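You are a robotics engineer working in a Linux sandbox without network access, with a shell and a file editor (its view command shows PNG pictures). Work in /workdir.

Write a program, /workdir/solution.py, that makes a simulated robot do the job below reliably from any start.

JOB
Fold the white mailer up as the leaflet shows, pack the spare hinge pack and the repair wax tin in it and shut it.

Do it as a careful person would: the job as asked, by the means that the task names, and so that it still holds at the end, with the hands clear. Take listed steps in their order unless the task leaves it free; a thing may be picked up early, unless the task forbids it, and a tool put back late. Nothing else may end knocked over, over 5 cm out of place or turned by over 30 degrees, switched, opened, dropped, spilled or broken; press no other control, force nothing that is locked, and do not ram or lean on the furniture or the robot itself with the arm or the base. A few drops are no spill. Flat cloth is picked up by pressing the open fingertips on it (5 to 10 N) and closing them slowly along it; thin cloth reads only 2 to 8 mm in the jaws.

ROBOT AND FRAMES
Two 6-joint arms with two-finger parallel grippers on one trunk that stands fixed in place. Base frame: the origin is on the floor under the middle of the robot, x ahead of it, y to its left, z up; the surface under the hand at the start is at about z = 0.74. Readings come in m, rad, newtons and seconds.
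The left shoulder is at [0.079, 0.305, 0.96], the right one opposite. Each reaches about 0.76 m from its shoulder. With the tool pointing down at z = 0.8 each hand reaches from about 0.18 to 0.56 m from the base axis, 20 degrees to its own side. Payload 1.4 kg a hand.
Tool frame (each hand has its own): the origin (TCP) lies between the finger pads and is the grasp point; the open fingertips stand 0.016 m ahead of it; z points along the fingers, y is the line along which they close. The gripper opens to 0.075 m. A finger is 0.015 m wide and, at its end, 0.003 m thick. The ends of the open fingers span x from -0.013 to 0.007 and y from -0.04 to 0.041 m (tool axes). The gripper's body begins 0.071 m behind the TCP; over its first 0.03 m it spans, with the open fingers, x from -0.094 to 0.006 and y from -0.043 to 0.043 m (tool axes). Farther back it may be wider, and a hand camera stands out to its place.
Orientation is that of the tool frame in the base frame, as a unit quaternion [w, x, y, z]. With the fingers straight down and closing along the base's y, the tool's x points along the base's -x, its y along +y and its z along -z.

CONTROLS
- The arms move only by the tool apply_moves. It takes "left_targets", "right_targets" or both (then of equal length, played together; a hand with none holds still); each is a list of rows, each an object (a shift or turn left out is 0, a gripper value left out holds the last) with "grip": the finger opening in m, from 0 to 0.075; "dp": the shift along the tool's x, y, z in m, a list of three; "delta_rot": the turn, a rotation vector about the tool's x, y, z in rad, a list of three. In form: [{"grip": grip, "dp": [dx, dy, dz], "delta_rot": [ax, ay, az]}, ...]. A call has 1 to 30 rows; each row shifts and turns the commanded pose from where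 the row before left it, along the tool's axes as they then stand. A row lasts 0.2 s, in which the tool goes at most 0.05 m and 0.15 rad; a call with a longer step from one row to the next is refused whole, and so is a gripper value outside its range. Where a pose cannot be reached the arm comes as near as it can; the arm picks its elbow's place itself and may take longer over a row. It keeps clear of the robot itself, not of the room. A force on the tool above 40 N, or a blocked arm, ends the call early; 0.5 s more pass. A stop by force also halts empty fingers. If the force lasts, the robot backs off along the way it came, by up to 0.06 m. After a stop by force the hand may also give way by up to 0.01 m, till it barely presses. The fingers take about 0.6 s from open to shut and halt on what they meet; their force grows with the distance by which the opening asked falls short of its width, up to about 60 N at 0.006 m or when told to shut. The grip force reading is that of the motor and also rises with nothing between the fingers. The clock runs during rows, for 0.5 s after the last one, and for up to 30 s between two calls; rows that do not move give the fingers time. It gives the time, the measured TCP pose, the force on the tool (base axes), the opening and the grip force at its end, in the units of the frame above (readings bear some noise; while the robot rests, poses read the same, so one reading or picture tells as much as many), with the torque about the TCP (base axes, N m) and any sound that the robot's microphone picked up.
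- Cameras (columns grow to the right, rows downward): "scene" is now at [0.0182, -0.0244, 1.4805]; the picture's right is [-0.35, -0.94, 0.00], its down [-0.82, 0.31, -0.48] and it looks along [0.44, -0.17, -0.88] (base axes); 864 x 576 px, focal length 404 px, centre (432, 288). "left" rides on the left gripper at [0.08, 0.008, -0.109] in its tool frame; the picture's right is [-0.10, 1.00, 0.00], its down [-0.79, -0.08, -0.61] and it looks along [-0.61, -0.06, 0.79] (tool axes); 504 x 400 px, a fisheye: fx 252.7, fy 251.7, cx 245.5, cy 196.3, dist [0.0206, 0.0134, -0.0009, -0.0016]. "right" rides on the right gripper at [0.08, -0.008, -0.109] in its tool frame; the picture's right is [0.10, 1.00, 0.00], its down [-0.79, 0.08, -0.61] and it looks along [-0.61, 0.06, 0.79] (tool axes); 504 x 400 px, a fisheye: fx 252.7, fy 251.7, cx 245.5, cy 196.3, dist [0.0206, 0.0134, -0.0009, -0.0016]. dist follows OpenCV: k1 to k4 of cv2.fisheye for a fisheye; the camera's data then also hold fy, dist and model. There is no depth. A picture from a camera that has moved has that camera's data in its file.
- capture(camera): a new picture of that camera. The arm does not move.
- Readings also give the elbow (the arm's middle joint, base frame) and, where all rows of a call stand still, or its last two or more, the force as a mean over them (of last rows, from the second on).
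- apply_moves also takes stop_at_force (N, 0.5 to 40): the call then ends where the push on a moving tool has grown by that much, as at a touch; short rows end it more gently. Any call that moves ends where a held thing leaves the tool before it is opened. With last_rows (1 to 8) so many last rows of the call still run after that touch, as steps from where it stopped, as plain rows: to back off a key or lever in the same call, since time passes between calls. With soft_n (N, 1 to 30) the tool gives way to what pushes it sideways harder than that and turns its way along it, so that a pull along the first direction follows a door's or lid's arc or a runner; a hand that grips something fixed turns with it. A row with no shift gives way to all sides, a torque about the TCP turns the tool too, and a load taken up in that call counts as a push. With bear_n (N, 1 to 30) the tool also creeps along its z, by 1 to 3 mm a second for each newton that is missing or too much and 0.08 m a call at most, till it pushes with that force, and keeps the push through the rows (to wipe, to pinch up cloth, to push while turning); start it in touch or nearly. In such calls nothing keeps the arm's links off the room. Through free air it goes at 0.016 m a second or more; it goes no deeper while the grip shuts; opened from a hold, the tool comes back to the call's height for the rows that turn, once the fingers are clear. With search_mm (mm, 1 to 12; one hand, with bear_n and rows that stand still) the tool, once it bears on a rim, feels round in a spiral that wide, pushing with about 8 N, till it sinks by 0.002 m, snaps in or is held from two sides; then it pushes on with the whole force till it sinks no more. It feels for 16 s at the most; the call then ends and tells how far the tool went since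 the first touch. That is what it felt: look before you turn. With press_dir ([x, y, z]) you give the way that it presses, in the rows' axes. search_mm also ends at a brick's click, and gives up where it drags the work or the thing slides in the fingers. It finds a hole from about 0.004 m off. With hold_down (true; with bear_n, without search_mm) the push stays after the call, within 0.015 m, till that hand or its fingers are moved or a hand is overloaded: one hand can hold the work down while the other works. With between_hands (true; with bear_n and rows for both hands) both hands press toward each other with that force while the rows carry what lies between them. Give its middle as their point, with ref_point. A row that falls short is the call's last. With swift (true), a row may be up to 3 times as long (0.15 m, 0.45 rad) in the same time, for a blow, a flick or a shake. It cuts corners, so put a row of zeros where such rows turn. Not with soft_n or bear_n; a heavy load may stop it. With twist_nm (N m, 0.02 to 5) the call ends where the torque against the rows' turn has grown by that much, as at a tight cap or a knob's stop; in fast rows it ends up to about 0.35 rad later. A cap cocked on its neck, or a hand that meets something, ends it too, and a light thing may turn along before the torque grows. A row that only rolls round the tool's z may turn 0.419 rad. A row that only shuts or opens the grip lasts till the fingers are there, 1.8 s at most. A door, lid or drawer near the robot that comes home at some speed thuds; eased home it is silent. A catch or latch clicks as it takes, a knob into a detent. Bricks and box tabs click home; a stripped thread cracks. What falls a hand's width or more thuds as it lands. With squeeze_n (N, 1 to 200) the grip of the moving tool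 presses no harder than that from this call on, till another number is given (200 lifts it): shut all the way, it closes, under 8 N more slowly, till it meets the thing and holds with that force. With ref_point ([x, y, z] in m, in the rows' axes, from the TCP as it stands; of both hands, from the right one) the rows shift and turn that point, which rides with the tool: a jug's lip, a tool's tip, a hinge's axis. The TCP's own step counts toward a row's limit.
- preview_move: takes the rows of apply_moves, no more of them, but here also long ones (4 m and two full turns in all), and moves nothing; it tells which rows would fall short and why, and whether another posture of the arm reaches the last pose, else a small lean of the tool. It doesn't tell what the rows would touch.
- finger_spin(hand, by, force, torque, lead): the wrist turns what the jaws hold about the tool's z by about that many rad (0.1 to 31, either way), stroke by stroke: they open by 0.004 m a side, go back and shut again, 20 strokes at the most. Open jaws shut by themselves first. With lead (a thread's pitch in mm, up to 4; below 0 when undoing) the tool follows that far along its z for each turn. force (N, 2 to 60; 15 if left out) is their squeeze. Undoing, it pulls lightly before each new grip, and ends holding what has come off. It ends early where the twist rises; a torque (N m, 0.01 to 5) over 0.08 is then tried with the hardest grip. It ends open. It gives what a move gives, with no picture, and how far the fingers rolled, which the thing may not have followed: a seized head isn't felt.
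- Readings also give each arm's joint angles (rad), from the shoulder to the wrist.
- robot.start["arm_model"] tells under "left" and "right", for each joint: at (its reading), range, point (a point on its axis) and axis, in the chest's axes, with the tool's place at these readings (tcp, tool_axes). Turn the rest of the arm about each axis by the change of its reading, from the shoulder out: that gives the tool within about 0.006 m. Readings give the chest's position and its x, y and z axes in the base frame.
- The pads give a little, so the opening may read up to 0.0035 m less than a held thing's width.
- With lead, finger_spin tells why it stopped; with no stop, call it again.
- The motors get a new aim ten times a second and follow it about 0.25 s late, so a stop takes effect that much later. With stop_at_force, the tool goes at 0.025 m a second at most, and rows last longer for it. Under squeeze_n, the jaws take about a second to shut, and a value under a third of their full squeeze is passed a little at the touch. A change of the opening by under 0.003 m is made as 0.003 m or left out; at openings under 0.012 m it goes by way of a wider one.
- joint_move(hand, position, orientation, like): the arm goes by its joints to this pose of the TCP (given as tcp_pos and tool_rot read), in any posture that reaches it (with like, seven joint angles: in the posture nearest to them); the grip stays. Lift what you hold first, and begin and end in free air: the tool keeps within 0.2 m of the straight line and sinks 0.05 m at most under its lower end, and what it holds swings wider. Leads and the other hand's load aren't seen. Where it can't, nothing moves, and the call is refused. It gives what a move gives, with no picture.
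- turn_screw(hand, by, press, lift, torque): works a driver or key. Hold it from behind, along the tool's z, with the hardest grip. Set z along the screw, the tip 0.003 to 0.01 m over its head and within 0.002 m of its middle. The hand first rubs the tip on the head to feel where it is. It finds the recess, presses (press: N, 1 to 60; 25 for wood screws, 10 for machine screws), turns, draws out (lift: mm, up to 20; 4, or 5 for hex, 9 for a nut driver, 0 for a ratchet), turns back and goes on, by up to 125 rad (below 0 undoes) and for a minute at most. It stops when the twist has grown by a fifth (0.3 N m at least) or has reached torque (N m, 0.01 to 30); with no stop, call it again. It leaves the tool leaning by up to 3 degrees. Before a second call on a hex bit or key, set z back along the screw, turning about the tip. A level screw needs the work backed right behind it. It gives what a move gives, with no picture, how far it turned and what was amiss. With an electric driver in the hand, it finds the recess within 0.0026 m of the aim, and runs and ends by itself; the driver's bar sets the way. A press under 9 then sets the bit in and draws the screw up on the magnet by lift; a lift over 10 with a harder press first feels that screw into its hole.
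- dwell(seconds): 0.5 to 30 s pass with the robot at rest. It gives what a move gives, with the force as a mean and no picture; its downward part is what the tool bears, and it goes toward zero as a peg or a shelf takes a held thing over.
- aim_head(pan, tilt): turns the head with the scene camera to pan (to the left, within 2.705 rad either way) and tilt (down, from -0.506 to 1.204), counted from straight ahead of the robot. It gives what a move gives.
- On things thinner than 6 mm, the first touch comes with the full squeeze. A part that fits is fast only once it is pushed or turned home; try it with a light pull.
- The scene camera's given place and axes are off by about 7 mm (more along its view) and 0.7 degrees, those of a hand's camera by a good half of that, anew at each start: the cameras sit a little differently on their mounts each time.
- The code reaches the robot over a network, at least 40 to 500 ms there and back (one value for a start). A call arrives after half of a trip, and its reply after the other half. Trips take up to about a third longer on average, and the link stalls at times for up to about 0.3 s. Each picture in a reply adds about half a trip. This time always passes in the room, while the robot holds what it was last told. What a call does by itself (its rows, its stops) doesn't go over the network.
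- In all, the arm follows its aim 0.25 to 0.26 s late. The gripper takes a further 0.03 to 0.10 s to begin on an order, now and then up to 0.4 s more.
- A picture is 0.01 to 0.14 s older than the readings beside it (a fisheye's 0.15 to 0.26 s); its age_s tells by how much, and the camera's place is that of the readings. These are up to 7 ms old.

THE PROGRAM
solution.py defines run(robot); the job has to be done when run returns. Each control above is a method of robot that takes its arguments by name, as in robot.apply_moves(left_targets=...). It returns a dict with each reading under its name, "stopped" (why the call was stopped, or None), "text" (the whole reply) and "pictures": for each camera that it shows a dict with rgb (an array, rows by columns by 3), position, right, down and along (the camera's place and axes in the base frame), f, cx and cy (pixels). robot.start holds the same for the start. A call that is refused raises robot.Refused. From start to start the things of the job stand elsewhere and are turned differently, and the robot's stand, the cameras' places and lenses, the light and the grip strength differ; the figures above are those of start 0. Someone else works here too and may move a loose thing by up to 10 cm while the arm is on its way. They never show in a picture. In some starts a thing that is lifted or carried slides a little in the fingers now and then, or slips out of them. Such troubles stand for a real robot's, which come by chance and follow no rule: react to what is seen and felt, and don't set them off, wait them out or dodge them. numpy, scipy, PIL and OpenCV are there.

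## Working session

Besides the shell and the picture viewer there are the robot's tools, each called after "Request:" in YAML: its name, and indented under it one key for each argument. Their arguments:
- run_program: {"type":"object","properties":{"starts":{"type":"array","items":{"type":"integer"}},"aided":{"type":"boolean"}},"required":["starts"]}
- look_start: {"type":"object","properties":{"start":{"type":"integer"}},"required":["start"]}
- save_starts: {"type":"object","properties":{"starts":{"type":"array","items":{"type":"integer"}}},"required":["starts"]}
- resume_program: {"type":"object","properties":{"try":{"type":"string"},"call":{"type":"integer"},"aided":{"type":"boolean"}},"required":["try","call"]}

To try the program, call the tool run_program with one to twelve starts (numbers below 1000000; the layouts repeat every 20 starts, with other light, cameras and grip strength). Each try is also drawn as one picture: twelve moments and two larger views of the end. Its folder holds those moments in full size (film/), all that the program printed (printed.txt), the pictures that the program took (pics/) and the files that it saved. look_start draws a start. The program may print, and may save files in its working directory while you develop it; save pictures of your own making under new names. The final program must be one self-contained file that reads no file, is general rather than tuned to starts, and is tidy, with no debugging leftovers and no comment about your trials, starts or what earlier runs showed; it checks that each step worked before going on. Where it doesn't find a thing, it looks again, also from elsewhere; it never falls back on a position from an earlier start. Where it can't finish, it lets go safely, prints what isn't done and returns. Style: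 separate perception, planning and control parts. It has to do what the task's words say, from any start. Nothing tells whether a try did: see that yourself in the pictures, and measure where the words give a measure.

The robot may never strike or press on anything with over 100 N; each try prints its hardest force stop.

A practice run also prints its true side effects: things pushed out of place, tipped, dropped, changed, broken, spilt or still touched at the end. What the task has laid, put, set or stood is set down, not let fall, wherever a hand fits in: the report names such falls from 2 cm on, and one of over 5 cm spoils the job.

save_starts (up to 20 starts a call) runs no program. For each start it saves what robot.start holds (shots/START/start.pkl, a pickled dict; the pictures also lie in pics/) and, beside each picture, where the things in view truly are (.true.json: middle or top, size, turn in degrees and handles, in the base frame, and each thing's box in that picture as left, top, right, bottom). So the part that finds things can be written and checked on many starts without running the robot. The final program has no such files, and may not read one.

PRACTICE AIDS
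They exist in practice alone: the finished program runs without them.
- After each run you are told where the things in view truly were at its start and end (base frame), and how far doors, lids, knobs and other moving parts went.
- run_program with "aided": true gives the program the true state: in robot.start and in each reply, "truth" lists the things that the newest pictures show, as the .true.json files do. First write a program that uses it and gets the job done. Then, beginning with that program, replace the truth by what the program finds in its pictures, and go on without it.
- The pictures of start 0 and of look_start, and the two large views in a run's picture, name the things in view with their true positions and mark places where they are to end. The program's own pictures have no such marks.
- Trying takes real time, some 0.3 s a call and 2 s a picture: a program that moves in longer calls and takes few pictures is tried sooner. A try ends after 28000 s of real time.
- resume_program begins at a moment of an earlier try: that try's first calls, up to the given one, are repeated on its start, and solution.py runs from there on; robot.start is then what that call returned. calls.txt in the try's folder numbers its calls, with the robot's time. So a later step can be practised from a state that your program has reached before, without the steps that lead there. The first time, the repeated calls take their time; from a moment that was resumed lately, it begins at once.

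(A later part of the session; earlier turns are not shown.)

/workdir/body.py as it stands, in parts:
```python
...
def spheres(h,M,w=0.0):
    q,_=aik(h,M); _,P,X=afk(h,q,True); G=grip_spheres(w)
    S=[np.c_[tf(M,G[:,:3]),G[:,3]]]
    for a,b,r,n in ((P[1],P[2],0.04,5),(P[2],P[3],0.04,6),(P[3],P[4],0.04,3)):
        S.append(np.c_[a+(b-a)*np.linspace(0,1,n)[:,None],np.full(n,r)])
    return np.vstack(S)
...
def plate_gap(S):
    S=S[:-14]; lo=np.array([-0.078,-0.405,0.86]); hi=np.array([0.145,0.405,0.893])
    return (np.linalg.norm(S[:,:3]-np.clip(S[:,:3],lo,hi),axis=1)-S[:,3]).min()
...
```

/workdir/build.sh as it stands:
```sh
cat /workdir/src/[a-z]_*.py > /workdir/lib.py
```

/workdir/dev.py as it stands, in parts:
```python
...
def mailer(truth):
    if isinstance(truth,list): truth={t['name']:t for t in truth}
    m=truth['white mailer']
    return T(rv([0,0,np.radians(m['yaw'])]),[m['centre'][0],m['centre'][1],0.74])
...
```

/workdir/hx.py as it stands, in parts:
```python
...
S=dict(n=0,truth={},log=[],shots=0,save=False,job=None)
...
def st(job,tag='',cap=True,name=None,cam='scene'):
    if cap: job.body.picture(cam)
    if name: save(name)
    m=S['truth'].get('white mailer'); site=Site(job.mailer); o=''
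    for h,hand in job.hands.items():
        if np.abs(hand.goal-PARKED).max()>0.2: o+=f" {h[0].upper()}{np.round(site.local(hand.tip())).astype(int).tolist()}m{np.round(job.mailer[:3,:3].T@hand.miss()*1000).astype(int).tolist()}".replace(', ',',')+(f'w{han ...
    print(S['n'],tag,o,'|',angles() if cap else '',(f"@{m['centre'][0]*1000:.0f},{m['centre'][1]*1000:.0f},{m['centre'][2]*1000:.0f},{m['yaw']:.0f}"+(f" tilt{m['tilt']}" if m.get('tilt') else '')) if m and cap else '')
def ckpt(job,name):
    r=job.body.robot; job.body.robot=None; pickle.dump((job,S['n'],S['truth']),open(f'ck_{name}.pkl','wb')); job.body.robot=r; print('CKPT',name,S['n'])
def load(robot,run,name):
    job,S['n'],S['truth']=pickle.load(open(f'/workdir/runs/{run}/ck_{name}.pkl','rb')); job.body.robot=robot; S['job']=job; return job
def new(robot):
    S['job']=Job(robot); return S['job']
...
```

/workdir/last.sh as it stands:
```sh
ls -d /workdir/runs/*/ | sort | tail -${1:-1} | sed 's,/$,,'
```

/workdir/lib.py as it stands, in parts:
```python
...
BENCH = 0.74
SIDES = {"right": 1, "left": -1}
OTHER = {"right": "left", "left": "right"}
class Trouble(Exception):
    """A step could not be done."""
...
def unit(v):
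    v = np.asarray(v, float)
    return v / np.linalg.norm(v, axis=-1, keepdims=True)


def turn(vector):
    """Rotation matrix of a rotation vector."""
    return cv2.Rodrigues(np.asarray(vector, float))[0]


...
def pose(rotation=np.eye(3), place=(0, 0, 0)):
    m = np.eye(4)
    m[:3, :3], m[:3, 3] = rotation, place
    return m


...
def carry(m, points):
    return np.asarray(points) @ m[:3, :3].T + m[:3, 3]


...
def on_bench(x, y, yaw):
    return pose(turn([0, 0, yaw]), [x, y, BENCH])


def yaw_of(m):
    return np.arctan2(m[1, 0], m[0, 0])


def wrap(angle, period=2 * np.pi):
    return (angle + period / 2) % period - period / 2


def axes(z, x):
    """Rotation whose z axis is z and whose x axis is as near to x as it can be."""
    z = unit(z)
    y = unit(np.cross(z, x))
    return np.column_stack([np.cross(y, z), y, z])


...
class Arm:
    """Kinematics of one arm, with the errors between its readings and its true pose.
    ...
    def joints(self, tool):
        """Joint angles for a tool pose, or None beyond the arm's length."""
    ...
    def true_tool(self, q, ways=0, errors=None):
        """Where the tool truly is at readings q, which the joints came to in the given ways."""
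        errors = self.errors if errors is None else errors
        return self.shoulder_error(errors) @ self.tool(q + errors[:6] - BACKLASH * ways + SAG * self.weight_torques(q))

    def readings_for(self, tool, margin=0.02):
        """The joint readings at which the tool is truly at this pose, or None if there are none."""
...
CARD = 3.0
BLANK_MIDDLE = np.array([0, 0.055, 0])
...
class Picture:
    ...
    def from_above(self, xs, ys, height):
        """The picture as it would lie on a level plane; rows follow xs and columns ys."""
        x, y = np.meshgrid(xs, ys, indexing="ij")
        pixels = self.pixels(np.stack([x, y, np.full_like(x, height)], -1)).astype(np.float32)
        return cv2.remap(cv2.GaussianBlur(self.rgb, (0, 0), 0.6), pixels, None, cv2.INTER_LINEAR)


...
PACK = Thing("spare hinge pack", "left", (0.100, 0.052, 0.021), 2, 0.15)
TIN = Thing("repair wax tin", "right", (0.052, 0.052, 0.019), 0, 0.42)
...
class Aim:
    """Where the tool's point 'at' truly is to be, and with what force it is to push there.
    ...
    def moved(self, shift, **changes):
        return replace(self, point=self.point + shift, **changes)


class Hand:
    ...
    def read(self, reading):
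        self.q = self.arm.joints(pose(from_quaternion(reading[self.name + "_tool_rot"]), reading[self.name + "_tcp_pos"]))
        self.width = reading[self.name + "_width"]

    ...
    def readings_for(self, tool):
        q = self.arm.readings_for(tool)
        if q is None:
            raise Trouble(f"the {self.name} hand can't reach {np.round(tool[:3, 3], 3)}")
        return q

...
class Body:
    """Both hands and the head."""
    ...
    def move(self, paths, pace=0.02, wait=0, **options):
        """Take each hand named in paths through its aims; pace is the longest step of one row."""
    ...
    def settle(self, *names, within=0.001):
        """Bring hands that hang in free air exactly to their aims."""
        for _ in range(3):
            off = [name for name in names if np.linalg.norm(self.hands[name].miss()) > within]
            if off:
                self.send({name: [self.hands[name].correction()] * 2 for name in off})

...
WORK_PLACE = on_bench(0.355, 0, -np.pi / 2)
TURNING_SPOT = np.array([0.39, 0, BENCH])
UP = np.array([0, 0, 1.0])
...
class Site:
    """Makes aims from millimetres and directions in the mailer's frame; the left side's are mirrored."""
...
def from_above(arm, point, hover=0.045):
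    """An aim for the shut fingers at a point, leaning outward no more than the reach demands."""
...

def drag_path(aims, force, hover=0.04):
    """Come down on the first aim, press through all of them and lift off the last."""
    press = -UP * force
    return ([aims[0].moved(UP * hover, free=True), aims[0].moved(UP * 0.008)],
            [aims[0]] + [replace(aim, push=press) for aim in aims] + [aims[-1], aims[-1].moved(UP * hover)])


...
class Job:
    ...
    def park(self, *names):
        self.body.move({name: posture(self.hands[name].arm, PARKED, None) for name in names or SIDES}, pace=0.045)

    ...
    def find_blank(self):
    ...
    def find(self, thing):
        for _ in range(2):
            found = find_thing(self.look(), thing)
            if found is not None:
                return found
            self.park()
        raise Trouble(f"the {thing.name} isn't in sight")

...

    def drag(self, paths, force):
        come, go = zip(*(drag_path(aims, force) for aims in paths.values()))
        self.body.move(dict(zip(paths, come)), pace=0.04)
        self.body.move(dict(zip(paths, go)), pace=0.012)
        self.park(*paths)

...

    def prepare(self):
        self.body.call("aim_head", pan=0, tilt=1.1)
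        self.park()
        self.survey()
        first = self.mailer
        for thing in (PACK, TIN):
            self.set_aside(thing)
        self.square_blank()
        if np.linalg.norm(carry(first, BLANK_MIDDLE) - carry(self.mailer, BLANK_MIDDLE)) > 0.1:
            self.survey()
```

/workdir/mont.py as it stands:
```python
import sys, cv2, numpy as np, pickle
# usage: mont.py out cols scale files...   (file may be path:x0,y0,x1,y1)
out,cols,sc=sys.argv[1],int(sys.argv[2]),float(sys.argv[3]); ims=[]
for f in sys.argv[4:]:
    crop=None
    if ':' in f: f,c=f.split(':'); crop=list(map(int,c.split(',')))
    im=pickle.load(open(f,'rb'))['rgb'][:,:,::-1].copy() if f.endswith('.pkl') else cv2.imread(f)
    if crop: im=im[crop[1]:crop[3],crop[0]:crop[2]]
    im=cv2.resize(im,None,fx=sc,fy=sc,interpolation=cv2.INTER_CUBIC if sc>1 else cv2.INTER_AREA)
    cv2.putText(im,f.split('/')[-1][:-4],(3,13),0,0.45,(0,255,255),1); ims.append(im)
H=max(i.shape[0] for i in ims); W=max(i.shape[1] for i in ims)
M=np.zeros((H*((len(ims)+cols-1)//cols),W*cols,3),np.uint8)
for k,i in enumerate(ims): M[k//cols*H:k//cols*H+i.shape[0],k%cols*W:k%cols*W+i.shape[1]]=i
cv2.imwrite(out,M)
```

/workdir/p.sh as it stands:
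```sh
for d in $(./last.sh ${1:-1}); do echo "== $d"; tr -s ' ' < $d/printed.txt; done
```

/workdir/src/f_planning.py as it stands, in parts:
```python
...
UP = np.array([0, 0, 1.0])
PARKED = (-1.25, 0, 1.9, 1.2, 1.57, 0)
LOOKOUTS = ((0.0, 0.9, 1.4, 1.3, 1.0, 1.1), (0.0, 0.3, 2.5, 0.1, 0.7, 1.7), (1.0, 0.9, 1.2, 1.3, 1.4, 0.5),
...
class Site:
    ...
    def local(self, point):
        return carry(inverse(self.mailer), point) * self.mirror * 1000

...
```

```bash
cd /workdir && python - <<'EOF'
s=open('src/f_planning.py').read()
a=s.index('def drag_path')
s=s[:a]+'''def plan_swing(blank, angle):
    """Turn the flat blank about its middle: one hand pins it there, the other pushes an edge round.

    Returns the pushing hand, the pin's aim and the pusher's aims for as much of the angle as one stroke gives.
    """
    middle, way = carry(blank, BLANK_MIDDLE), np.sign(angle)
    edges = [((220, 63), (0, 1)), ((220, -63), (0, -1)), ((93, 292), (1, 0)), ((168, -100), (1, 0)), ((140, -128), (0, -1))]
    best = (0, None)
    for name, s in SIDES.items():
        rotation = axes([0.15, 0.3 * s, -1], [-0.8, -s, 0])
        for (point, outward), side in ((edge, side) for edge in edges for side in SIDES):
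            site = Site(blank, side)
            spoke, outward = site.point((*point, 0)) - middle, site.way((*outward, 0))
            lever = way * np.cross(outward, spoke)[2]
            aims = []
            for swept in way * np.r_[-0.1, np.linspace(0, abs(angle), 2 + int(abs(angle) / 0.12))]:
                normal = turn(UP * swept) @ outward
                half_finger = 0.008 * abs(normal @ rotation[:, 0]) + 0.003 * abs(normal @ rotation[:, 1])
                tip = middle + turn(UP * swept) @ spoke + normal * half_finger
                if lever < 0.11 or not 0.275 < tip[0] < 0.53 or tip[1] * s > -0.09:
                    break
                aims.append(Aim(tip, rotation, push=-3 * UP - 2 * normal, grip=0.0))
                if abs(swept) + lever / 10 > best[0] and len(aims) > 2:
                    pin = Aim(middle + UP * CARD / 1000, axes([0.15, -0.3 * s, -1], [-0.8, s, 0]), grip=0.0)
                    best = (abs(swept) + lever / 10, (name, pin, list(aims)))
    if best[1] is None:
        raise Trouble("no edge of the flat mailer can be pushed round")
    return best[1]


'''
open('src/f_planning.py','w').write(s)
s=open('src/g_job.py').read()
a=s.index('    def drag(self'); b=s.index('    def prepare')
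s=s[:a]+'''    def come_down(self, aims, hover=0.04):
        """Bring hands from free air to just above their aims."""
        self.body.move({name: [aim.moved(UP * hover, free=True, push=np.zeros(3)), aim.moved(UP * 0.008, push=np.zeros(3))]
                        for name, aim in aims.items()}, pace=0.04)

    def lift_off(self, *names, height=0.04):
        """Let hands that bear on something relax, first sideways and then upward, and raise them."""
        paths = {}
        for name in names:
            hand = self.hands[name]
            here = Aim(hand.tip(), hand.arm.true_tool(hand.goal)[:3, :3], hand.at, hand.push * UP)
            paths[name] = [here, here.moved(0, push=np.zeros(3)), here.moved(UP * height, push=np.zeros(3))]
        self.body.move(paths, pace=0.015)

    def slide(self, name, start, end, force):
        """Press a fingertip on something and draw it over the bench."""
        hand, way = self.hands[name], unit(end - start)
        first, last = (from_above(hand.arm, point) for point in (start, end))
        self.come_down({name: first})
        pull = force * (0.6 * way - UP)
        self.body.move({name: [first, first.moved(0, push=-UP * force), first.moved(0, push=pull),
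                               last.moved(0, push=pull)]}, pace=0.012, wait=1)
        for _ in range(2):
            short = np.clip((end - hand.tip()) @ way, 0, 0.02)
            if short > 0.003:
                last = last.moved(way * short, push=pull)
                self.body.move({name: last}, pace=0.012, wait=1)
        self.lift_off(name)
        self.park(name)

    def swing_blank(self, angle):
        name, pin, stroke = plan_swing(self.mailer, angle)
        start = stroke[0].moved(0, push=np.zeros(3))
        self.come_down({OTHER[name]: pin, name: start})
        self.body.move({OTHER[name]: [pin, pin.moved(0, push=-5 * UP)], name: [start, start.moved(0, push=-3 * UP)]}, pace=0.01)
        self.body.move({name: stroke}, pace=0.012, wait=1)
        self.body.move({name: stroke[-1].moved(unit(stroke[-2].point - stroke[-1].point) * 0.008, push=-2 * UP)})
        self.lift_off(*SIDES)
        self.park()

    def set_aside(self, thing):
        """Slide a thing out of the blank's way, to where its hand can take it later."""
        spot = np.array([0.41, -0.43 * SIDES[thing.hand], BENCH])
        for _ in range(4):
            place = self.find(thing)[:3, 3]
            if np.abs(place - spot).max() < 0.035:
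                return
            self.slide(thing.hand, place + UP * thing.size[2], spot + UP * thing.size[2], 5)
        raise Trouble(f"the {thing.name} could not be moved aside")

    def square_blank(self):
        """Slide and turn the flat blank until it lies before the robot with its lid pointing away."""
        for _ in range(12):
            self.find_blank()
            middle, angle = carry(self.mailer, BLANK_MIDDLE), wrap(yaw_of(WORK_PLACE) - yaw_of(self.mailer))
            straight = abs(angle) < 0.05
            spot = carry(WORK_PLACE, BLANK_MIDDLE) if abs(angle) < 0.3 else TURNING_SPOT
            if np.linalg.norm(middle - spot) > (0.009 if straight else 0.022):
                self.slide("right" if middle[1] < 0 else "left", middle + UP * CARD / 1000, spot + UP * CARD / 1000, 14)
            elif not straight:
                self.swing_blank(angle)
            else:
                return
        raise Trouble("the flat mailer could not be brought into place")

'''+s[b:]
open('src/g_job.py','w').write(s)
EOF
sh build.sh; cat > tmp/t.py <<'EOF'
import sys; sys.path.insert(0,'/workdir')
import dev, pickle, time, json, body
from lib import *
np.set_printoptions(precision=3,suppress=True,linewidth=220)
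for yaw in range(-180,180,15):
    B=on_bench(.39,0,np.radians(yaw))@pose(place=-BLANK_MIDDLE); ang=wrap(-np.pi/2-np.radians(yaw))
    if abs(ang)<.05: continue
    try: h,pin,A=plan_swing(B,ang)
    except Trouble: print(yaw,'none'); continue
    P=body.spheres(OTHER[h],pin.tool); Ss=[body.spheres(h,a.moved(UP*z).tool) for a in A for z in (0,.04)]
    v0,v1=A[1].point-pin.point,A[-1].point-pin.point
    print(yaw,h[0],round(np.degrees(np.arctan2(np.cross(v0,v1)[2],v0@v1))),round(min(body.gap(P,s) for s in Ss)*1e3),round(min(body.plate_gap(s) for s in Ss)*1e3),all(Arm(h).readings_for(a.moved(UP*z).tool,.1) is not None for a in A for z in (0,.04)),end='; ')
EOF
python tmp/t.py
```

```text
-180 none
-165 r 41 132 84 True; -150 l 46 106 35 True; -135 l 32 106 33 True; -120 l 12 107 52 True; -105 l 15 95 160 True; -75 r -15 95 160 True; -60 r -12 107 52 True; -45 r -32 106 33 True; -30 r -46 106 35 True; -15 l -41 132 84 True; 0 none
15 r -6 115 35 True; 30 r -20 109 40 True; 45 r -33 108 45 True; 60 r -47 108 49 True; 75 r -41 126 31 True; 90 l -40 95 108 True; 105 l 41 126 31 True; 120 l 47 108 49 True; 135 l 33 108 45 True; 150 l 20 109 40 True; 165 l 6 115 35 True; 
```

```bash
cd /workdir && python - <<'EOF'
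s=open('src/f_planning.py').read()
s=s.replace("edges = [((220, 63), (0, 1)), ((220, -63), (0, -1)), ((93, 292), (1, 0)), ((168, -100), (1, 0)), ((140, -128), (0, -1))]",
"edges = [((220, 63), (0, 1)), ((220, -63), (0, -1)), ((93, 290), (1, 0)), ((153.5, 215), (1, 0)),\n             ((168, -100), (1, 0)), ((128, -129), (0.08, -1)), ((244, -35), (1, 0)), ((153, 122), (0.49, 0.87))]")
s=s.replace("lever < 0.11 or not 0.275 < tip[0] < 0.53 or tip[1] * s > -0.09","lever < 0.085 or not 0.275 < tip[0] < 0.55 or tip[1] * s > -0.08")
s=s.replace("axes([0.15, 0.3 * s, -1], [-0.8, -s, 0])","axes([0.3, 0.3 * s, -1], [-0.6, -s, 0])").replace("lever / 10","3 * lever")
open('src/f_planning.py','w').write(s)
EOF
sh build.sh; python tmp/t.py
cat > solution.py <<'EOF'
import sys; sys.path.insert(0,'/workdir')
from hx import *
@guard
def run(robot):
    job=new(robot)
    for nm in ('slide','swing_blank'):
        def f(self,*a,d=getattr(Job,nm),nm=nm):
            d(self,*a); st(self,nm+' '+str(a[0])); print('   ',[S['truth'][t.name]['centre'] for t in (PACK,TIN)])
        setattr(Job,nm,f)
    job.prepare(); st(job,'ready',name='ready'); ckpt(job,'flat')
    print(job.mailer[:2,3],np.degrees(yaw_of(job.mailer)),[np.round(h.arm.errors*1e3).astype(int) for h in job.hands.values()])
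EOF
```

```text
-180 none
-165 l 61 98 34 True; -150 r 53 94 62 True; -135 r 39 94 119 True; -120 l 30 87 157 True; -105 l 15 87 157 True; -75 r -15 87 157 True; -60 r -30 87 157 True; -45 l -45 94 119 True; -30 l -53 94 62 True; -15 r -61 98 34 True; 0 none
15 r -7 118 44 True; 30 l -27 45 227 True; 45 r -40 95 30 True; 60 r -54 95 33 True; 75 l -69 40 95 True; 90 l -87 40 54 True; 105 r 69 40 95 True; 120 l 54 95 33 True; 135 l 40 95 30 True; 150 r 27 45 227 True; 165 l 7 118 44 True; 
```

Request:
run_program:
  starts: [11,13]
  aided: true

```text
start 11: the program ran to its end; ended at 188 s after 76 calls; force stops 1, the hardest at 40 N; side effects: none; picture: runs/017_start11/film.png
truly, at the start (base frame, m): white mailer middle [0.395, 0.06, 0.741], turned -97.0 degrees; spare hinge pack middle [0.352, 0.373, 0.75], turned -128.0 degrees; white mailer inside top [0.399, 0.06, 0.743], turned -97.0 degrees; repair wax tin middle [0.491, -0.223, 0.749], turned -63.0 degrees; white mailer left front ear middle [0.315, 0.207, 0.741], turned to -0.0 degrees (shut 90.0, open 0.0); white mailer front wall middle [0.297, 0.073, 0.741], turned to 0.0 degrees (shut 90.0, open 0.0); white mailer left outer wall middle [0.413, 0.2, 0.741], turned to 0.0 degrees (shut 90.0, open 0.0); white mailer left wall top middle [0.418, 0.236, 0.741], turned to 0.0 degrees (shut 90.0, open 0.0); white mailer left inner wall middle [0.422, 0.271, 0.741], turned to 0.0 degrees (shut 90.0, open 0.0); white mailer left back ear middle [0.509, 0.181, 0.741], turned to 0.0 degrees (shut 90.0, open 0.0); white mailer right front ear middle [0.28, -0.061, 0.741], turned to -0.0 degrees (shut 90.0, open 0.0); white mailer back wall middle [0.493, 0.048, 0.741], turned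 to -0.0 degrees (shut 90.0, open 0.0); white mailer right outer wall middle [0.376, -0.079, 0.741], turned to 0.0 degrees (shut 90.0, open 0.0); white mailer right inner wall middle [0.367, -0.15, 0.741], turned to 0.0 degrees (shut 90.0, open 0.0); white mailer right wall top middle [0.372, -0.115, 0.741], turned to 0.0 degrees (shut 90.0, open 0.0); white mailer right back ear middle [0.474, -0.086, 0.741], turned to 0.0 degrees (shut 90.0, open 0.0)
truly, at the end (base frame, m): white mailer middle [0.361, 0.011, 0.741], turned -93.0 degrees; spare hinge pack middle [0.416, 0.43, 0.75], turned -123.0 degrees; white mailer inside top [0.365, 0.01, 0.743], turned -93.0 degrees; repair wax tin middle [0.403, -0.443, 0.749], turned -95.0 degrees; white mailer back wall middle [0.46, 0.005, 0.742], turned to 0.0 degrees (shut 90.0, open 0.0); white mailer left inner wall middle [0.373, 0.222, 0.742], turned to 0.0 degrees (shut 90.0, open 0.0); white mailer left back ear middle [0.466, 0.14, 0.742], turned to 0.1 degrees (shut 90.0, open 0.0); white mailer left wall top middle [0.371, 0.187, 0.742], turned to -0.0 degrees (shut 90.0, open 0.0); white mailer left outer wall middle [0.369, 0.151, 0.742], turned to 0.0 degrees (shut 90.0, open 0.0); white mailer right back ear middle [0.451, -0.129, 0.742], turned to 0.1 degrees (shut 90.0, open 0.0); white mailer right outer wall middle [0.353, -0.13, 0.742], turned to 0.0 degrees (shut 90.0, open 0.0); white mailer front wall middle [0.262, 0.016, 0.742], turned to 0.0 degrees (shut 90.0, open 0.0); white mailer lid middle [0.557, 0.0, 0.742], turned to -0.0 degrees (shut 90.0, open 0.0); white mailer left lid wing middle [0.565, 0.121, 0.742], turned to 0.0 degrees (shut 90.0, open 0.0); white mailer right wall top middle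 [0.351, -0.166, 0.742], turned to -0.0 degrees (shut 90.0, open 0.0); white mailer right lid wing middle [0.552, -0.121, 0.742], turned to 0.0 degrees (shut 90.0, open 0.0)
truly, parts that move: white mailer left front ear turns from 90 (shut) to 0 (open) degrees: -0 at the start, -0 to -0 on the way, 0 at the end; white mailer front wall turns from 90 (shut) to 0 (open) degrees: 0 at the start, 0 to 0 on the way, 0 at the end; white mailer left outer wall turns from 90 (shut) to 0 (open) degrees: 0 at the start, 0 to 0 on the way, 0 at the end; white mailer left wall top turns from 90 (shut) to 0 (open) degrees: 0 at the start, 0 to 0 on the way, -0 at the end; white mailer left inner wall turns from 90 (shut) to 0 (open) degrees: 0 at the start, 0 to 0 on the way, 0 at the end; white mailer left back ear turns from 90 (shut) to 0 (open) degrees: 0 at the start, 0 to 0.1 on the way, 0.1 at the end; white mailer right front ear turns from 90 (shut) to 0 (open) degrees: -0 at the start, -0 to -0 on the way, 0 at the end; white mailer back wall turns from 90 (shut) to 0 (open) degrees: -0 at the start, -0 to -0 on the way, 0 at the end

start 13: the program ran to its end; ended at 347 s after 146 calls; force stops 0; side effects: none; picture: runs/017_start13/film.png
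truly, at the start (base frame, m): white mailer middle [0.469, -0.043, 0.741], turned 52.0 degrees; spare hinge pack middle [0.49, 0.465, 0.75], turned 46.0 degrees; white mailer inside top [0.466, -0.04, 0.743], turned 52.0 degrees; repair wax tin middle [0.55, -0.351, 0.749], turned -79.0 degrees; white mailer left inner wall middle [0.338, -0.21, 0.741], turned to 0.0 degrees (shut 90.0, open 0.0); white mailer right lid wing middle [0.388, 0.175, 0.741], turned to 0.0 degrees (shut 90.0, open 0.0); white mailer tuck flap middle [0.241, 0.136, 0.741], turned to -0.0 degrees (shut 90.0, open 0.0); white mailer left front ear middle [0.463, -0.209, 0.741], turned to -0.0 degrees (shut 90.0, open 0.0); white mailer left wall top middle [0.36, -0.182, 0.741], turned to 0.0 degrees (shut 90.0, open 0.0); white mailer left outer wall middle [0.382, -0.154, 0.741], turned to 0.0 degrees (shut 90.0, open 0.0)
truly, at the end (base frame, m): white mailer middle [0.423, -0.049, 0.742], turned 34.0 degrees; spare hinge pack middle [0.405, 0.434, 0.75], turned 45.0 degrees; white mailer inside top [0.421, -0.045, 0.743], turned 34.0 degrees; repair wax tin middle [0.397, -0.43, 0.749], turned -92.0 degrees; white mailer tuck flap middle [0.26, 0.191, 0.741], turned to 0.0 degrees (shut 90.0, open 0.0); white mailer left inner wall middle [0.248, -0.168, 0.742], turned to 0.1 degrees (shut 90.0, open 0.0)
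truly, parts that move: white mailer left inner wall turns from 90 (shut) to 0 (open) degrees: 0 at the start, 0 to 0.1 on the way, 0.1 at the end; white mailer right lid wing turns from 90 (shut) to 0 (open) degrees: 0 at the start, 0 to 0 on the way, 0 at the end; white mailer tuck flap turns from 90 (shut) to 0 (open) degrees: -0 at the start, -0 to -0 on the way, 0 at the end; white mailer left front ear turns from 90 (shut) to 0 (open) degrees: -0 at the start, -0 to 0.1 on the way, -0 at the end; white mailer left wall top turns from 90 (shut) to 0 (open) degrees: 0 at the start, -0.1 to 0 on the way, -0.1 at the end; white mailer left outer wall turns from 90 (shut) to 0 (open) degrees: 0 at the start, 0 to 0 on the way, 0 at the end; white mailer left back ear turns from 90 (shut) to 0 (open) degrees: 0 at the start, 0 to 0 on the way, 0 at the end; white mailer front wall turns from 90 (shut) to 0 (open) degrees: 0 at the start, 0 to 0 on the way, -0 at the end
```

```bash
cd /workdir && sh p.sh 2
```

```text
== /workdir/runs/017_start11
44 slide left | @395,60,741,-97
 [[0.416, 0.43, 0.75], [0.491, -0.223, 0.749]]
51 slide right | @395,60,741,-97
 [[0.416, 0.43, 0.75], [0.403, -0.443, 0.749]]
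58 slide left | @366,14,742,-97
 [[0.416, 0.43, 0.75], [0.403, -0.443, 0.749]]
66 swing_blank 0.13277338170068642 | @362,11,741,-94
 [[0.416, 0.43, 0.75], [0.403, -0.443, 0.749]]
74 swing_blank 0.06372717457523391 | @361,11,741,-93
 [[0.416, 0.43, 0.75], [0.403, -0.443, 0.749]]
 ! 76 stops so far: 1, the hardest at 40 N
 ! 76 stopped in row 26 (left hand): the force on the tool passed its limit at 40 N (the readings are from after the stop); the commanded pose is now the measured one
TROUBLE 76 a move was cut short: stopped in row 26 (left hand): the force on the tool passed its limit at 40 N (the readings are from after the stop); the commanded pose is now the measured one ['run:10', 'prepare:849', 'square_blank:837', 'f:8', 'swing_blank:810', 'come_down:779', 'move:606']
 
== /workdir/runs/017_start13
44 slide left | @469,-43,741,52
 [[0.405, 0.434, 0.75], [0.55, -0.351, 0.749]]
51 slide right | @469,-43,741,52
 [[0.405, 0.434, 0.75], [0.397, -0.43, 0.749]]
58 slide right | @441,-30,742,53
 [[0.405, 0.434, 0.75], [0.397, -0.43, 0.749]]
66 swing_blank -2.4923841381840424 | @438,-32,742,50
 [[0.405, 0.434, 0.75], [0.397, -0.43, 0.749]]
74 swing_blank -2.4484241576341406 | @436,-33,742,49
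 [[0.405, 0.434, 0.75], [0.397, -0.43, 0.749]]
82 swing_blank -2.4177585111972775 | @434,-34,742,47
 [[0.405, 0.434, 0.75], [0.397, -0.43, 0.749]]
90 swing_blank -2.390726616137905 | @431,-35,741,45
 [[0.405, 0.434, 0.75], [0.397, -0.43, 0.749]]
98 swing_blank -2.3596030812996904 | @432,-44,741,41
 [[0.405, 0.434, 0.75], [0.397, -0.43, 0.749]]
106 swing_blank -2.2908996249367943 | @431,-44,742,40
 [[0.405, 0.434, 0.75], [0.397, -0.43, 0.749]]
114 swing_blank -2.273112609623875 | @429,-45,741,39
 [[0.405, 0.434, 0.75], [0.397, -0.43, 0.749]]
122 swing_blank -2.2566846651261625 | @428,-45,742,38
 [[0.405, 0.434, 0.75], [0.397, -0.43, 0.749]]
130 swing_blank -2.2416882014324004 | @426,-46,741,37
 [[0.405, 0.434, 0.75], [0.397, -0.43, 0.749]]
138 swing_blank -2.215033561224952 | @425,-48,742,36
 [[0.405, 0.434, 0.75], [0.397, -0.43, 0.749]]
146 swing_blank -2.1917916343446175 | @423,-49,742,34
 [[0.405, 0.434, 0.75], [0.397, -0.43, 0.749]]
TROUBLE 146 the flat mailer could not be brought into place ['run:10', 'prepare:849']
 
```

```bash
cd /workdir && ls runs/017_start11/film runs/017_start13/film && python mont.py tmp/a.png 2 1.0 $(ls runs/017_start11/film/11_*):150,50,750,450 $(ls runs/017_start13/film/07_*):150,50,750,450 $(ls runs/017_start13/film/08_*):150,50,750,450 $(ls runs/017_start13/film/09_*):150,50,750,450; sed -n 56,80p runs/017_start11/calls.txt
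```

```text
runs/017_start11/film:
00_0s.png
01_10s.png
02_41s.png
03_62s.png
04_84s.png
05_93s.png
06_105s.png
07_121s.png
08_141s.png
09_150s.png
10_172s.png
11_188s.png

runs/017_start13/film:
00_0s.png
01_37s.png
02_83s.png
03_104s.png
04_126s.png
05_168s.png
06_208s.png
07_269s.png
08_289s.png
09_308s.png
10_328s.png
11_347s.png
56 134.7 s apply_moves
57 140.7 s apply_moves
58 141.0 s capture
59 141.4 s capture
60 148.2 s apply_moves
61 149.6 s apply_moves
62 152.0 s apply_moves
63 153.1 s apply_moves
64 155.1 s apply_moves
65 160.5 s apply_moves
66 160.8 s capture
67 161.3 s capture
68 168.1 s apply_moves
69 169.5 s apply_moves
70 171.5 s apply_moves
71 172.5 s apply_moves
72 174.5 s apply_moves
73 179.9 s apply_moves
74 180.2 s capture
75 180.6 s capture
76 187.9 s apply_moves
```

View /workdir/tmp/a.png

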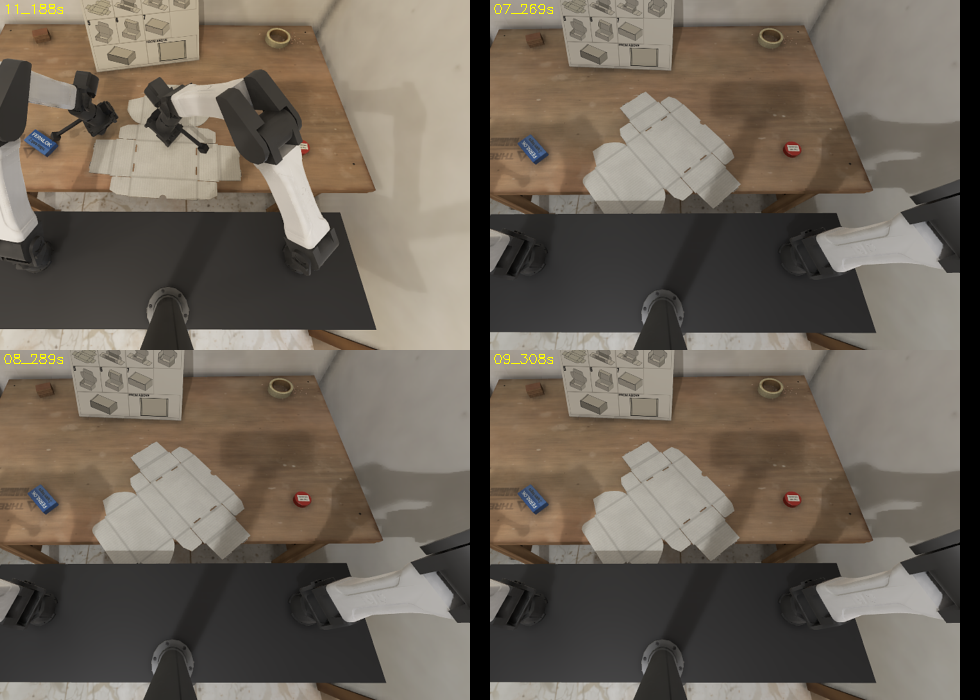

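```bash
cd /workdir && sed -i 's/PARKED = (-1.25, 0, 1.9, 1.2, 1.57, 0)/PARKED = (-0.9, 0, 1.9, 1.2, 1.57, 0)/' src/f_planning.py && sh build.sh && cat >> hx.py <<'EOF'
def trace(job):
    m=Body.send
    def send(self,steps,**k):
        try: m(self,steps,**k)
        finally:
            st(job,'  mv%d'%len(next(iter(steps.values()))),cap=False); print('        F',*[h[0]+str(np.round(job.mailer[:3,:3].T@S['last'][h+'_wrist_force']).astype(int)) for h in steps],*[np.round((job.hands[h].arm.joints(job.hands[h].command)-job.hands[h].q)*1e3).astype(int) for h in steps])
    Body.send=send
EOF
cat > solution.py <<'EOF'
import sys; sys.path.insert(0,'/workdir')
from hx import *
@guard
def run(robot):
    job=load(robot,'016_start10','surveyed'); job.find_blank()
    job.slide('right',carry(job.mailer,BLANK_MIDDLE)+UP*.003,TURNING_SPOT+UP*.003,14); job.find_blank(); st(job)
    trace(job)
    for a in (-0.6,0.6,0.05):
        h,pin,A=plan_swing(job.mailer,a); print(h,Site(job.mailer).local(A[0].point))
        job.swing_blank(a); job.find_blank(); st(job)
EOF
```

```text
(no output)
```

Request:
resume_program:
  try: "runs/016_start10"
  call: 39
  aided: true

```text
start 10: the program ran to its end; ended at 164 s after 31 calls; force stops 0; side effects: none; picture: runs/018_start10/film.png
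truly, at the start (base frame, m): white mailer middle [0.377, -0.113, 0.741], turned -81.0 degrees; spare hinge pack middle [0.267, 0.236, 0.75], turned -94.0 degrees; white mailer inside top [0.381, -0.112, 0.743], turned -81.0 degrees; repair wax tin middle [0.395, -0.543, 0.749], turned -162.0 degrees; white mailer right inner wall middle [0.411, -0.322, 0.741], turned to 0.0 degrees (shut 90.0, open 0.0); white mailer right front ear middle [0.302, -0.262, 0.741], turned to -0.0 degrees (shut 90.0, open 0.0); white mailer right wall top middle [0.405, -0.288, 0.741], turned to 0.0 degrees (shut 90.0, open 0.0); white mailer right outer wall middle [0.399, -0.252, 0.741], turned to 0.0 degrees (shut 90.0, open 0.0); white mailer right back ear middle [0.495, -0.231, 0.741], turned to 0.0 degrees (shut 90.0, open 0.0); white mailer front wall middle [0.279, -0.129, 0.741], turned to 0.0 degrees (shut 90.0, open 0.0); white mailer back wall middle [0.475, -0.097, 0.741], turned to -0.0 degrees (shut 90.0, open 0.0); white mailer right lid wing middle [0.591, -0.201, 0.741], turned to 0.0 degrees (shut 90.0, open 0.0); white mailer left inner wall middle [0.343, 0.097, 0.741], turned to 0.0 degrees (shut 90.0, open 0.0); white mailer left wall top middle [0.349, 0.062, 0.741], turned to 0.0 degrees (shut 90.0, open 0.0); white mailer left front ear middle [0.259, 0.005, 0.741], turned to -0.0 degrees (shut 90.0, open 0.0); white mailer lid middle [0.571, -0.082, 0.741], turned to 0.0 degrees (shut 90.0, open 0.0)
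truly, at the end (base frame, m): white mailer middle [0.301, -0.032, 0.741], turned -81.0 degrees; spare hinge pack middle [0.229, 0.27, 0.75], turned -116.0 degrees; white mailer inside top [0.305, -0.032, 0.743], turned -81.0 degrees; repair wax tin middle [0.395, -0.543, 0.749], turned -162.0 degrees; white mailer right inner wall middle [0.333, -0.242, 0.742], turned to 0.0 degrees (shut 90.0, open 0.0); white mailer right wall top middle [0.328, -0.207, 0.742], turned to -0.0 degrees (shut 90.0, open 0.0); white mailer right front ear middle [0.225, -0.18, 0.742], turned to 0.0 degrees (shut 90.0, open 0.0); white mailer left inner wall middle [0.27, 0.178, 0.742], turned to 0.0 degrees (shut 90.0, open 0.0); white mailer right outer wall middle [0.322, -0.172, 0.742], turned to 0.0 degrees (shut 90.0, open 0.0); white mailer left wall top middle [0.275, 0.143, 0.742], turned to -0.0 degrees (shut 90.0, open 0.0); white mailer left outer wall middle [0.28, 0.107, 0.742], turned to 0.0 degrees (shut 90.0, open 0.0)
truly, parts that move: white mailer right inner wall turns from 90 (shut) to 0 (open) degrees: 0 at the start, 0 to 0 on the way, 0 at the end; white mailer right front ear turns from 90 (shut) to 0 (open) degrees: -0 at the start, -0 to -0 on the way, 0 at the end; white mailer right wall top turns from 90 (shut) to 0 (open) degrees: 0 at the start, 0 to 0 on the way, -0 at the end; white mailer right outer wall turns from 90 (shut) to 0 (open) degrees: 0 at the start, 0 to 0.1 on the way, 0 at the end; white mailer right back ear turns from 90 (shut) to 0 (open) degrees: 0 at the start, 0 to 0 on the way, 0 at the end; white mailer front wall turns from 90 (shut) to 0 (open) degrees: 0 at the start, 0 to 0 on the way, 0 at the end; white mailer back wall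 turns from 90 (shut) to 0 (open) degrees: -0 at the start, -0 to -0 on the way, -0 at the end; white mailer right lid wing turns from 90 (shut) to 0 (open) degrees: 0 at the start, 0 to 0 on the way, 0 at the end
```

```bash
cd /workdir && sh p.sh
```

```text
== /workdir/runs/018_start10
46 L[-593,-123,205]m[2,1,2] | @348,-31,741,-81
right [217.383 92.09 0. ]
47 mv18 R[217,85,7]m[0,-7,-1] L[-4,47,8]m[-4,-8,-3] | 
 F l[0 0 1] r[0 0 1] [ -2 22 12 -44 -18 -14] [ 6 24 11 -45 -19 -12]
48 mv3 R[218,91,3]m[0,-1,3] L[-2,50,6]m[-2,-5,3] | 
 F l[-2 0 9] r[ 1 -2 7] [ -1 61 31 -29 -8 -11] [ 5 46 21 -13 -16 -9]
49 mv16 R[193,-52,4]m[5,8,4] L[-1,42,5]m[-1,-13,2] | 
 F r[3 5 1] [ 11 1 29 54 -30 34]
50 mv1 R[194,-50,4]m[2,3,4] L[-1,42,5]m[-1,-13,2] | 
 F r[ 0 -5 9] [-12 37 -13 23 -41 -20]
51 mv6 R[193,-45,48]m[-1,5,4] L[2,46,47]m[4,3,2] | 
 F r[-1 0 -3] l[-1 0 -3] [ -5 -13 -19 31 -16 -12] [ 3 -32 -24 38 13 10]
52 mv14 | 
 F r[-1 -1 -2] l[-2 2 2] [ -7 -12 -26 35 14 30] [ -9 -13 17 29 10 8]
54 | @326,-11,742,-106
left [-217.352 92.399 0. ]
55 mv15 R[4,48,9]m[4,-7,-2] L[-216,83,5]m[2,-9,-3] | 
 F r[1 0 1] l[-1 0 1] [ -1 21 11 -41 -15 -17] [ 2 23 9 -48 -17 -14]
56 mv3 R[0,51,5]m[0,-4,2] L[-216,89,4]m[2,-3,4] | 
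 F r[0 1 8] l[-1 -2 9] [ -1 55 26 -12 -10 -17] [ 1 53 19 -21 -15 -11]
57 mv16 R[2,42,5]m[2,-13,2] L[-194,-50,4]m[-5,9,4] | 
 F l[-2 5 1] [ 14 -1 35 52 -27 36]
58 mv1 R[2,42,5]m[2,-13,2] L[-194,-48,5]m[-2,4,5] | 
 F l[ 0 -4 10] [ -8 39 -16 34 -36 -15]
59 mv6 R[0,44,46]m[-2,2,1] L[-194,-43,47]m[1,4,2] | 
 F r[ 0 0 -2] l[ 1 -1 -2] [ 4 -25 -32 40 14 13] [ -5 -17 -29 46 -15 -8]
60 mv14 | 
 F r[3 3 2] l[ 0 0 -2] [ -6 -22 29 14 13 18] [ -6 -11 -23 28 9 15]
62 | @301,-32,742,-81
left [-217.523 90.698 0. ]
63 mv16 R[1,50,10]m[1,-5,-1] L[-219,87,7]m[-2,-3,-1] | 
 F r[1 0 1] l[-1 1 1] [ 3 25 5 -26 -15 -11] [ 5 15 11 -31 -20 -13]
64 mv3 R[1,51,5]m[1,-4,2] L[-219,89,4]m[-1,-2,4] | 
 F r[1 0 9] l[-3 -2 14] [ 0 58 20 -15 -11 -13] [ 4 45 23 -35 -17 -11]
65 mv5 R[1,50,5]m[1,-5,2] L[-218,69,4]m[2,12,4] | 
 F l[1 6 2] [ 9 -4 33 74 -18 28]
66 mv1 R[1,51,5]m[1,-4,2] L[-218,71,5]m[3,6,5] | 
 F l[-1 -6 7] [-11 37 -17 46 -30 -16]
67 mv6 R[0,54,47]m[-1,4,2] L[-214,75,48]m[4,4,3] | 
 F r[ 1 -1 -2] l[-1 -1 -2] [ 6 -29 -19 27 13 15] [-10 -15 -27 45 -20 -13]
68 mv14 | 
 F r[2 1 1] l[ 1 0 -2] [-13 -4 11 23 9 13] [-12 -10 -23 33 8 15]
70 | @301,-32,741,-81
 
```

```bash
cd /workdir && python - <<'EOF'
s=open('src/f_planning.py').read()
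a=s.index('def plan_swing')
s=s[:a]+'''def edge_strokes(arm, blank, angle):
    """Ways for one fingertip on the bench to push an edge of the flat blank round the blank's middle."""
    edges = [((215, 63), (0, 1)), ((205, -63), (0, -1)), ((93, 288), (1, 0)), ((153.5, 215), (1, 0)),
             ((168, -100), (1, 0)), ((128, -129), (0.08, -1)), ((244, -40), (1, 0)), ((155, 121), (0.49, 0.87))]
    middle, way = carry(blank, BLANK_MIDDLE), np.sign(angle)
    rotation = axes([0.3, 0.1 * arm.sign, -1], [0.33, -arm.sign, 0])
    for (point, outward), side in ((edge, side) for edge in edges for side in SIDES):
        site = Site(blank, side)
        spoke, outward = site.point((*point, 0)) - middle, site.way((*outward, 0))
        lever, aims = way * np.cross(outward, spoke)[2], []
        for swept in np.r_[-way * 0.018 / max(lever, 0.1), np.linspace(0, angle, 2 + int(abs(angle) / 0.08))]:
            normal = turn(UP * swept) @ outward
            half_finger = 0.009 * abs(normal @ rotation[:, 0]) + 0.003 * abs(normal @ rotation[:, 1])
            aim = Aim(middle + turn(UP * swept) @ spoke + normal * half_finger, rotation, push=-3 * UP - 2 * normal, grip=0.0)
            if (lever < 0.085 or aim.point[0] < 0.27 or aim.point[1] * arm.sign > -0.06
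                    or arm.readings_for(aim.moved(UP * 0.04).tool, 0.06) is None):
                break
            aims.append(aim)
        if len(aims) > 2:
            yield lever, aims


def plan_swing(arms, blank, angle):
    """Strokes, by hand, that turn the flat blank by as much of the angle as can be done at once."""
    options = {name: list(edge_strokes(arm, blank, angle)) for name, arm in arms.items()}
    plans = [(min(len(a), len(b)) + 10 * min(p, q), {"left": a[:len(b)], "right": b[:len(a)]})
             for p, a in options["left"] for q, b in options["right"]]
    # One hand alone also shifts the blank, so it is only used for a short way.
    plans += [(0.4 * len(aims[:9]) + lever, {name: aims[:9]}) for name in arms for lever, aims in options[name]]
    if not plans:
        raise Trouble("no edge of the flat mailer can be pushed round")
    return max(plans, key=lambda plan: plan[0])[1]


'''
open('src/f_planning.py','w').write(s)
s=open('src/g_job.py').read()
a=s.index('    def swing_blank'); b=s.index('    def set_aside')
s=s[:a]+'''    def swing_blank(self, angle):
        strokes = plan_swing({name: hand.arm for name, hand in self.hands.items()}, self.mailer, angle)
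        self.come_down({name: aims[0] for name, aims in strokes.items()})
        self.body.move({name: [aims[0].moved(0, push=-3 * UP)] + aims[1:] for name, aims in strokes.items()}, pace=0.012, wait=1)
        self.body.move({name: aims[-1].moved(unit(aims[-2].point - aims[-1].point) * 0.01, push=-1 * UP)
                        for name, aims in strokes.items()}, pace=0.01)
        self.lift_off(*strokes)
        self.park()

'''+s[b:]
a=s.index('        self.body.move({name: [aim.moved(UP * hover, free=True'); b=s.index('    def lift_off')
s=s[:a]+'''        self.body.move({name: aim.moved(UP * hover, free=True, push=np.zeros(3)) for name, aim in aims.items()}, pace=0.04)
        self.body.move({name: aim.moved(UP * 0.008, push=np.zeros(3)) for name, aim in aims.items()}, pace=0.012, wait=1)
        self.body.settle(*aims, within=0.002)

'''+s[b:]
open('src/g_job.py','w').write(s)
EOF
sh build.sh; cat > tmp/t.py <<'EOF'
import sys; sys.path.insert(0,'/workdir')
import dev, pickle, time, json, body
from lib import *
np.set_printoptions(precision=3,suppress=True,linewidth=220)
for yaw in range(-180,180,10):
    B=on_bench(.39,0,np.radians(yaw))@pose(place=-BLANK_MIDDLE); ang=wrap(-np.pi/2-np.radians(yaw))
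    if abs(ang)<.05: continue
    try: P=plan_swing({h:Arm(h) for h in SIDES},B,ang)
    except Trouble: print(yaw,'none'); continue
    A=next(iter(P.values())); Ss={h:[body.spheres(h,a.moved(UP*.04).tool) for a in P[h]] for h in P}
    v0,v1=A[1].point-TURNING_SPOT,A[-1].point-TURNING_SPOT
    print(yaw,''.join(h[0] for h in P),round(np.degrees(np.arctan2(np.cross(v0,v1)[2],v0@v1))),round(min(body.gap(a,b) for a,b in zip(*Ss.values()))*1e3) if len(P)>1 else '',round(min(body.plate_gap(s) for h in P for s in Ss[h])*1e3),end='; ')
EOF
python tmp/t.py
cat > solution.py <<'EOF'
import sys; sys.path.insert(0,'/workdir')
from hx import *
@guard
def run(robot):
    job=load(robot,'016_start10','surveyed'); job.find_blank(); job.set_aside(PACK); job.find_blank(); s=Body.send
    trace(job)
    job.slide('right',carry(job.mailer,BLANK_MIDDLE)+UP*.003,TURNING_SPOT+UP*.003,14); job.find_blank(); st(job); Body.send=s
    for a in (-1,-1,-1,-1,1,1,1,0.06,-0.06):
        P=plan_swing({h:job.hands[h].arm for h in SIDES},job.mailer,a); print([(h,Site(job.mailer).local(A[0].point).round(),len(A)) for h,A in P.items()])
        job.swing_blank(a); job.find_blank(); st(job,carry(job.mailer,BLANK_MIDDLE))
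EOF
```

```text
-180 lr 76 299 34; -170 lr 66 299 41; -160 lr 70 301 56; -150 lr 61 208 164; -140 lr 50 208 164; -130 lr 40 208 164; -120 lr 30 207 164; -110 lr 19 212 164; -100 lr 10 217 164; -80 lr -10 217 164; -70 lr -20 212 164; -60 lr -30 207 164; -50 lr -40 208 164; -40 lr -49 208 164; -30 lr -59 208 164; -20 lr -69 301 56; -10 lr -66 299 41; 0 lr -76 299 34; 10 lr -14 53 275; 20 lr -14 224 44; 30 lr -27 219 33; 40 lr -36 217 36; 50 lr -45 216 39; 60 lr -54 216 41; 70 lr -64 216 43; 80 lr -75 216 36; 90 lr -85 216 37; 100 lr 76 216 36; 110 lr 64 216 43; 120 lr 54 216 41; 130 lr 45 216 39; 140 lr 36 217 36; 150 lr 27 219 33; 160 lr 14 224 44; 170 lr 13 53 275; 
```

Request:
resume_program:
  try: "runs/016_start10"
  call: 39
  aided: true

```text
start 10: the program ran to its end; ended at 240 s after 57 calls; force stops 0; side effects: none; picture: runs/019_start10/film.png
truly, at the start (base frame, m): white mailer middle [0.377, -0.113, 0.741], turned -81.0 degrees; spare hinge pack middle [0.267, 0.236, 0.75], turned -94.0 degrees; white mailer inside top [0.381, -0.112, 0.743], turned -81.0 degrees; repair wax tin middle [0.395, -0.543, 0.749], turned -162.0 degrees; white mailer right inner wall middle [0.411, -0.322, 0.741], turned to 0.0 degrees (shut 90.0, open 0.0); white mailer right front ear middle [0.302, -0.262, 0.741], turned to -0.0 degrees (shut 90.0, open 0.0); white mailer right wall top middle [0.405, -0.288, 0.741], turned to 0.0 degrees (shut 90.0, open 0.0); white mailer right outer wall middle [0.399, -0.252, 0.741], turned to 0.0 degrees (shut 90.0, open 0.0); white mailer right back ear middle [0.495, -0.231, 0.741], turned to 0.0 degrees (shut 90.0, open 0.0); white mailer front wall middle [0.279, -0.129, 0.741], turned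 to 0.0 degrees (shut 90.0, open 0.0); white mailer back wall middle [0.475, -0.097, 0.741], turned to -0.0 degrees (shut 90.0, open 0.0); white mailer right lid wing middle [0.591, -0.201, 0.741], turned to 0.0 degrees (shut 90.0, open 0.0); white mailer left inner wall middle [0.343, 0.097, 0.741], turned to 0.0 degrees (shut 90.0, open 0.0); white mailer left wall top middle [0.349, 0.062, 0.741], turned to 0.0 degrees (shut 90.0, open 0.0); white mailer left front ear middle [0.259, 0.005, 0.741], turned to -0.0 degrees (shut 90.0, open 0.0); white mailer lid middle [0.571, -0.082, 0.741], turned to 0.0 degrees (shut 90.0, open 0.0)
truly, at the end (base frame, m): white mailer middle [0.224, 0.021, 0.742], turned -100.0 degrees; spare hinge pack middle [0.429, 0.433, 0.75], turned -79.0 degrees; white mailer inside top [0.228, 0.021, 0.743], turned -100.0 degrees; repair wax tin middle [0.395, -0.543, 0.749], turned -162.0 degrees; white mailer left back ear middle [0.344, 0.137, 0.742], turned to -0.0 degrees (shut 90.0, open 0.0); white mailer right lid wing middle [0.397, -0.134, 0.742], turned to 0.0 degrees (shut 90.0, open 0.0); white mailer left wall top middle [0.256, 0.195, 0.742], turned to 0.0 degrees (shut 90.0, open 0.0); white mailer left inner wall middle [0.262, 0.23, 0.742], turned to 0.0 degrees (shut 90.0, open 0.0); white mailer left outer wall middle [0.249, 0.16, 0.742], turned to 0.0 degrees (shut 90.0, open 0.0); white mailer right back ear middle [0.296, -0.129, 0.742], turned to 0.0 degrees (shut 90.0, open 0.0); white mailer left lid wing middle [0.44, 0.105, 0.742], turned to 0.0 degrees (shut 90.0, open 0.0); white mailer back wall middle [0.321, 0.004, 0.742], turned to -0.0 degrees (shut 90.0, open 0.0); white mailer left front ear middle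 [0.152, 0.172, 0.741], turned to 0.0 degrees (shut 90.0, open 0.0); white mailer right wall top middle [0.192, -0.153, 0.742], turned to -0.0 degrees (shut 90.0, open 0.0); white mailer lid middle [0.417, -0.014, 0.742], turned to 0.0 degrees (shut 90.0, open 0.0); white mailer right inner wall middle [0.186, -0.187, 0.742], turned to 0.0 degrees (shut 90.0, open 0.0)
truly, parts that move: white mailer right inner wall turns from 90 (shut) to 0 (open) degrees: 0 at the start, 0 to 0 on the way, 0 at the end; white mailer right front ear turns from 90 (shut) to 0 (open) degrees: -0 at the start, -0 to -0 on the way, 0 at the end; white mailer right wall top turns from 90 (shut) to 0 (open) degrees: 0 at the start, 0 to 0 on the way, -0 at the end; white mailer right outer wall turns from 90 (shut) to 0 (open) degrees: 0 at the start, 0 to 0 on the way, 0 at the end; white mailer right back ear turns from 90 (shut) to 0 (open) degrees: 0 at the start, 0 to 0.1 on the way, 0 at the end; white mailer front wall turns from 90 (shut) to 0 (open) degrees: 0 at the start, 0 to 0 on the way, 0 at the end; white mailer back wall turns from 90 (shut) to 0 (open) degrees: -0 at the start, -0 to -0 on the way, -0 at the end; white mailer right lid wing turns from 90 (shut) to 0 (open) degrees: 0 at the start, 0 to 0 on the way, 0 at the end
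```

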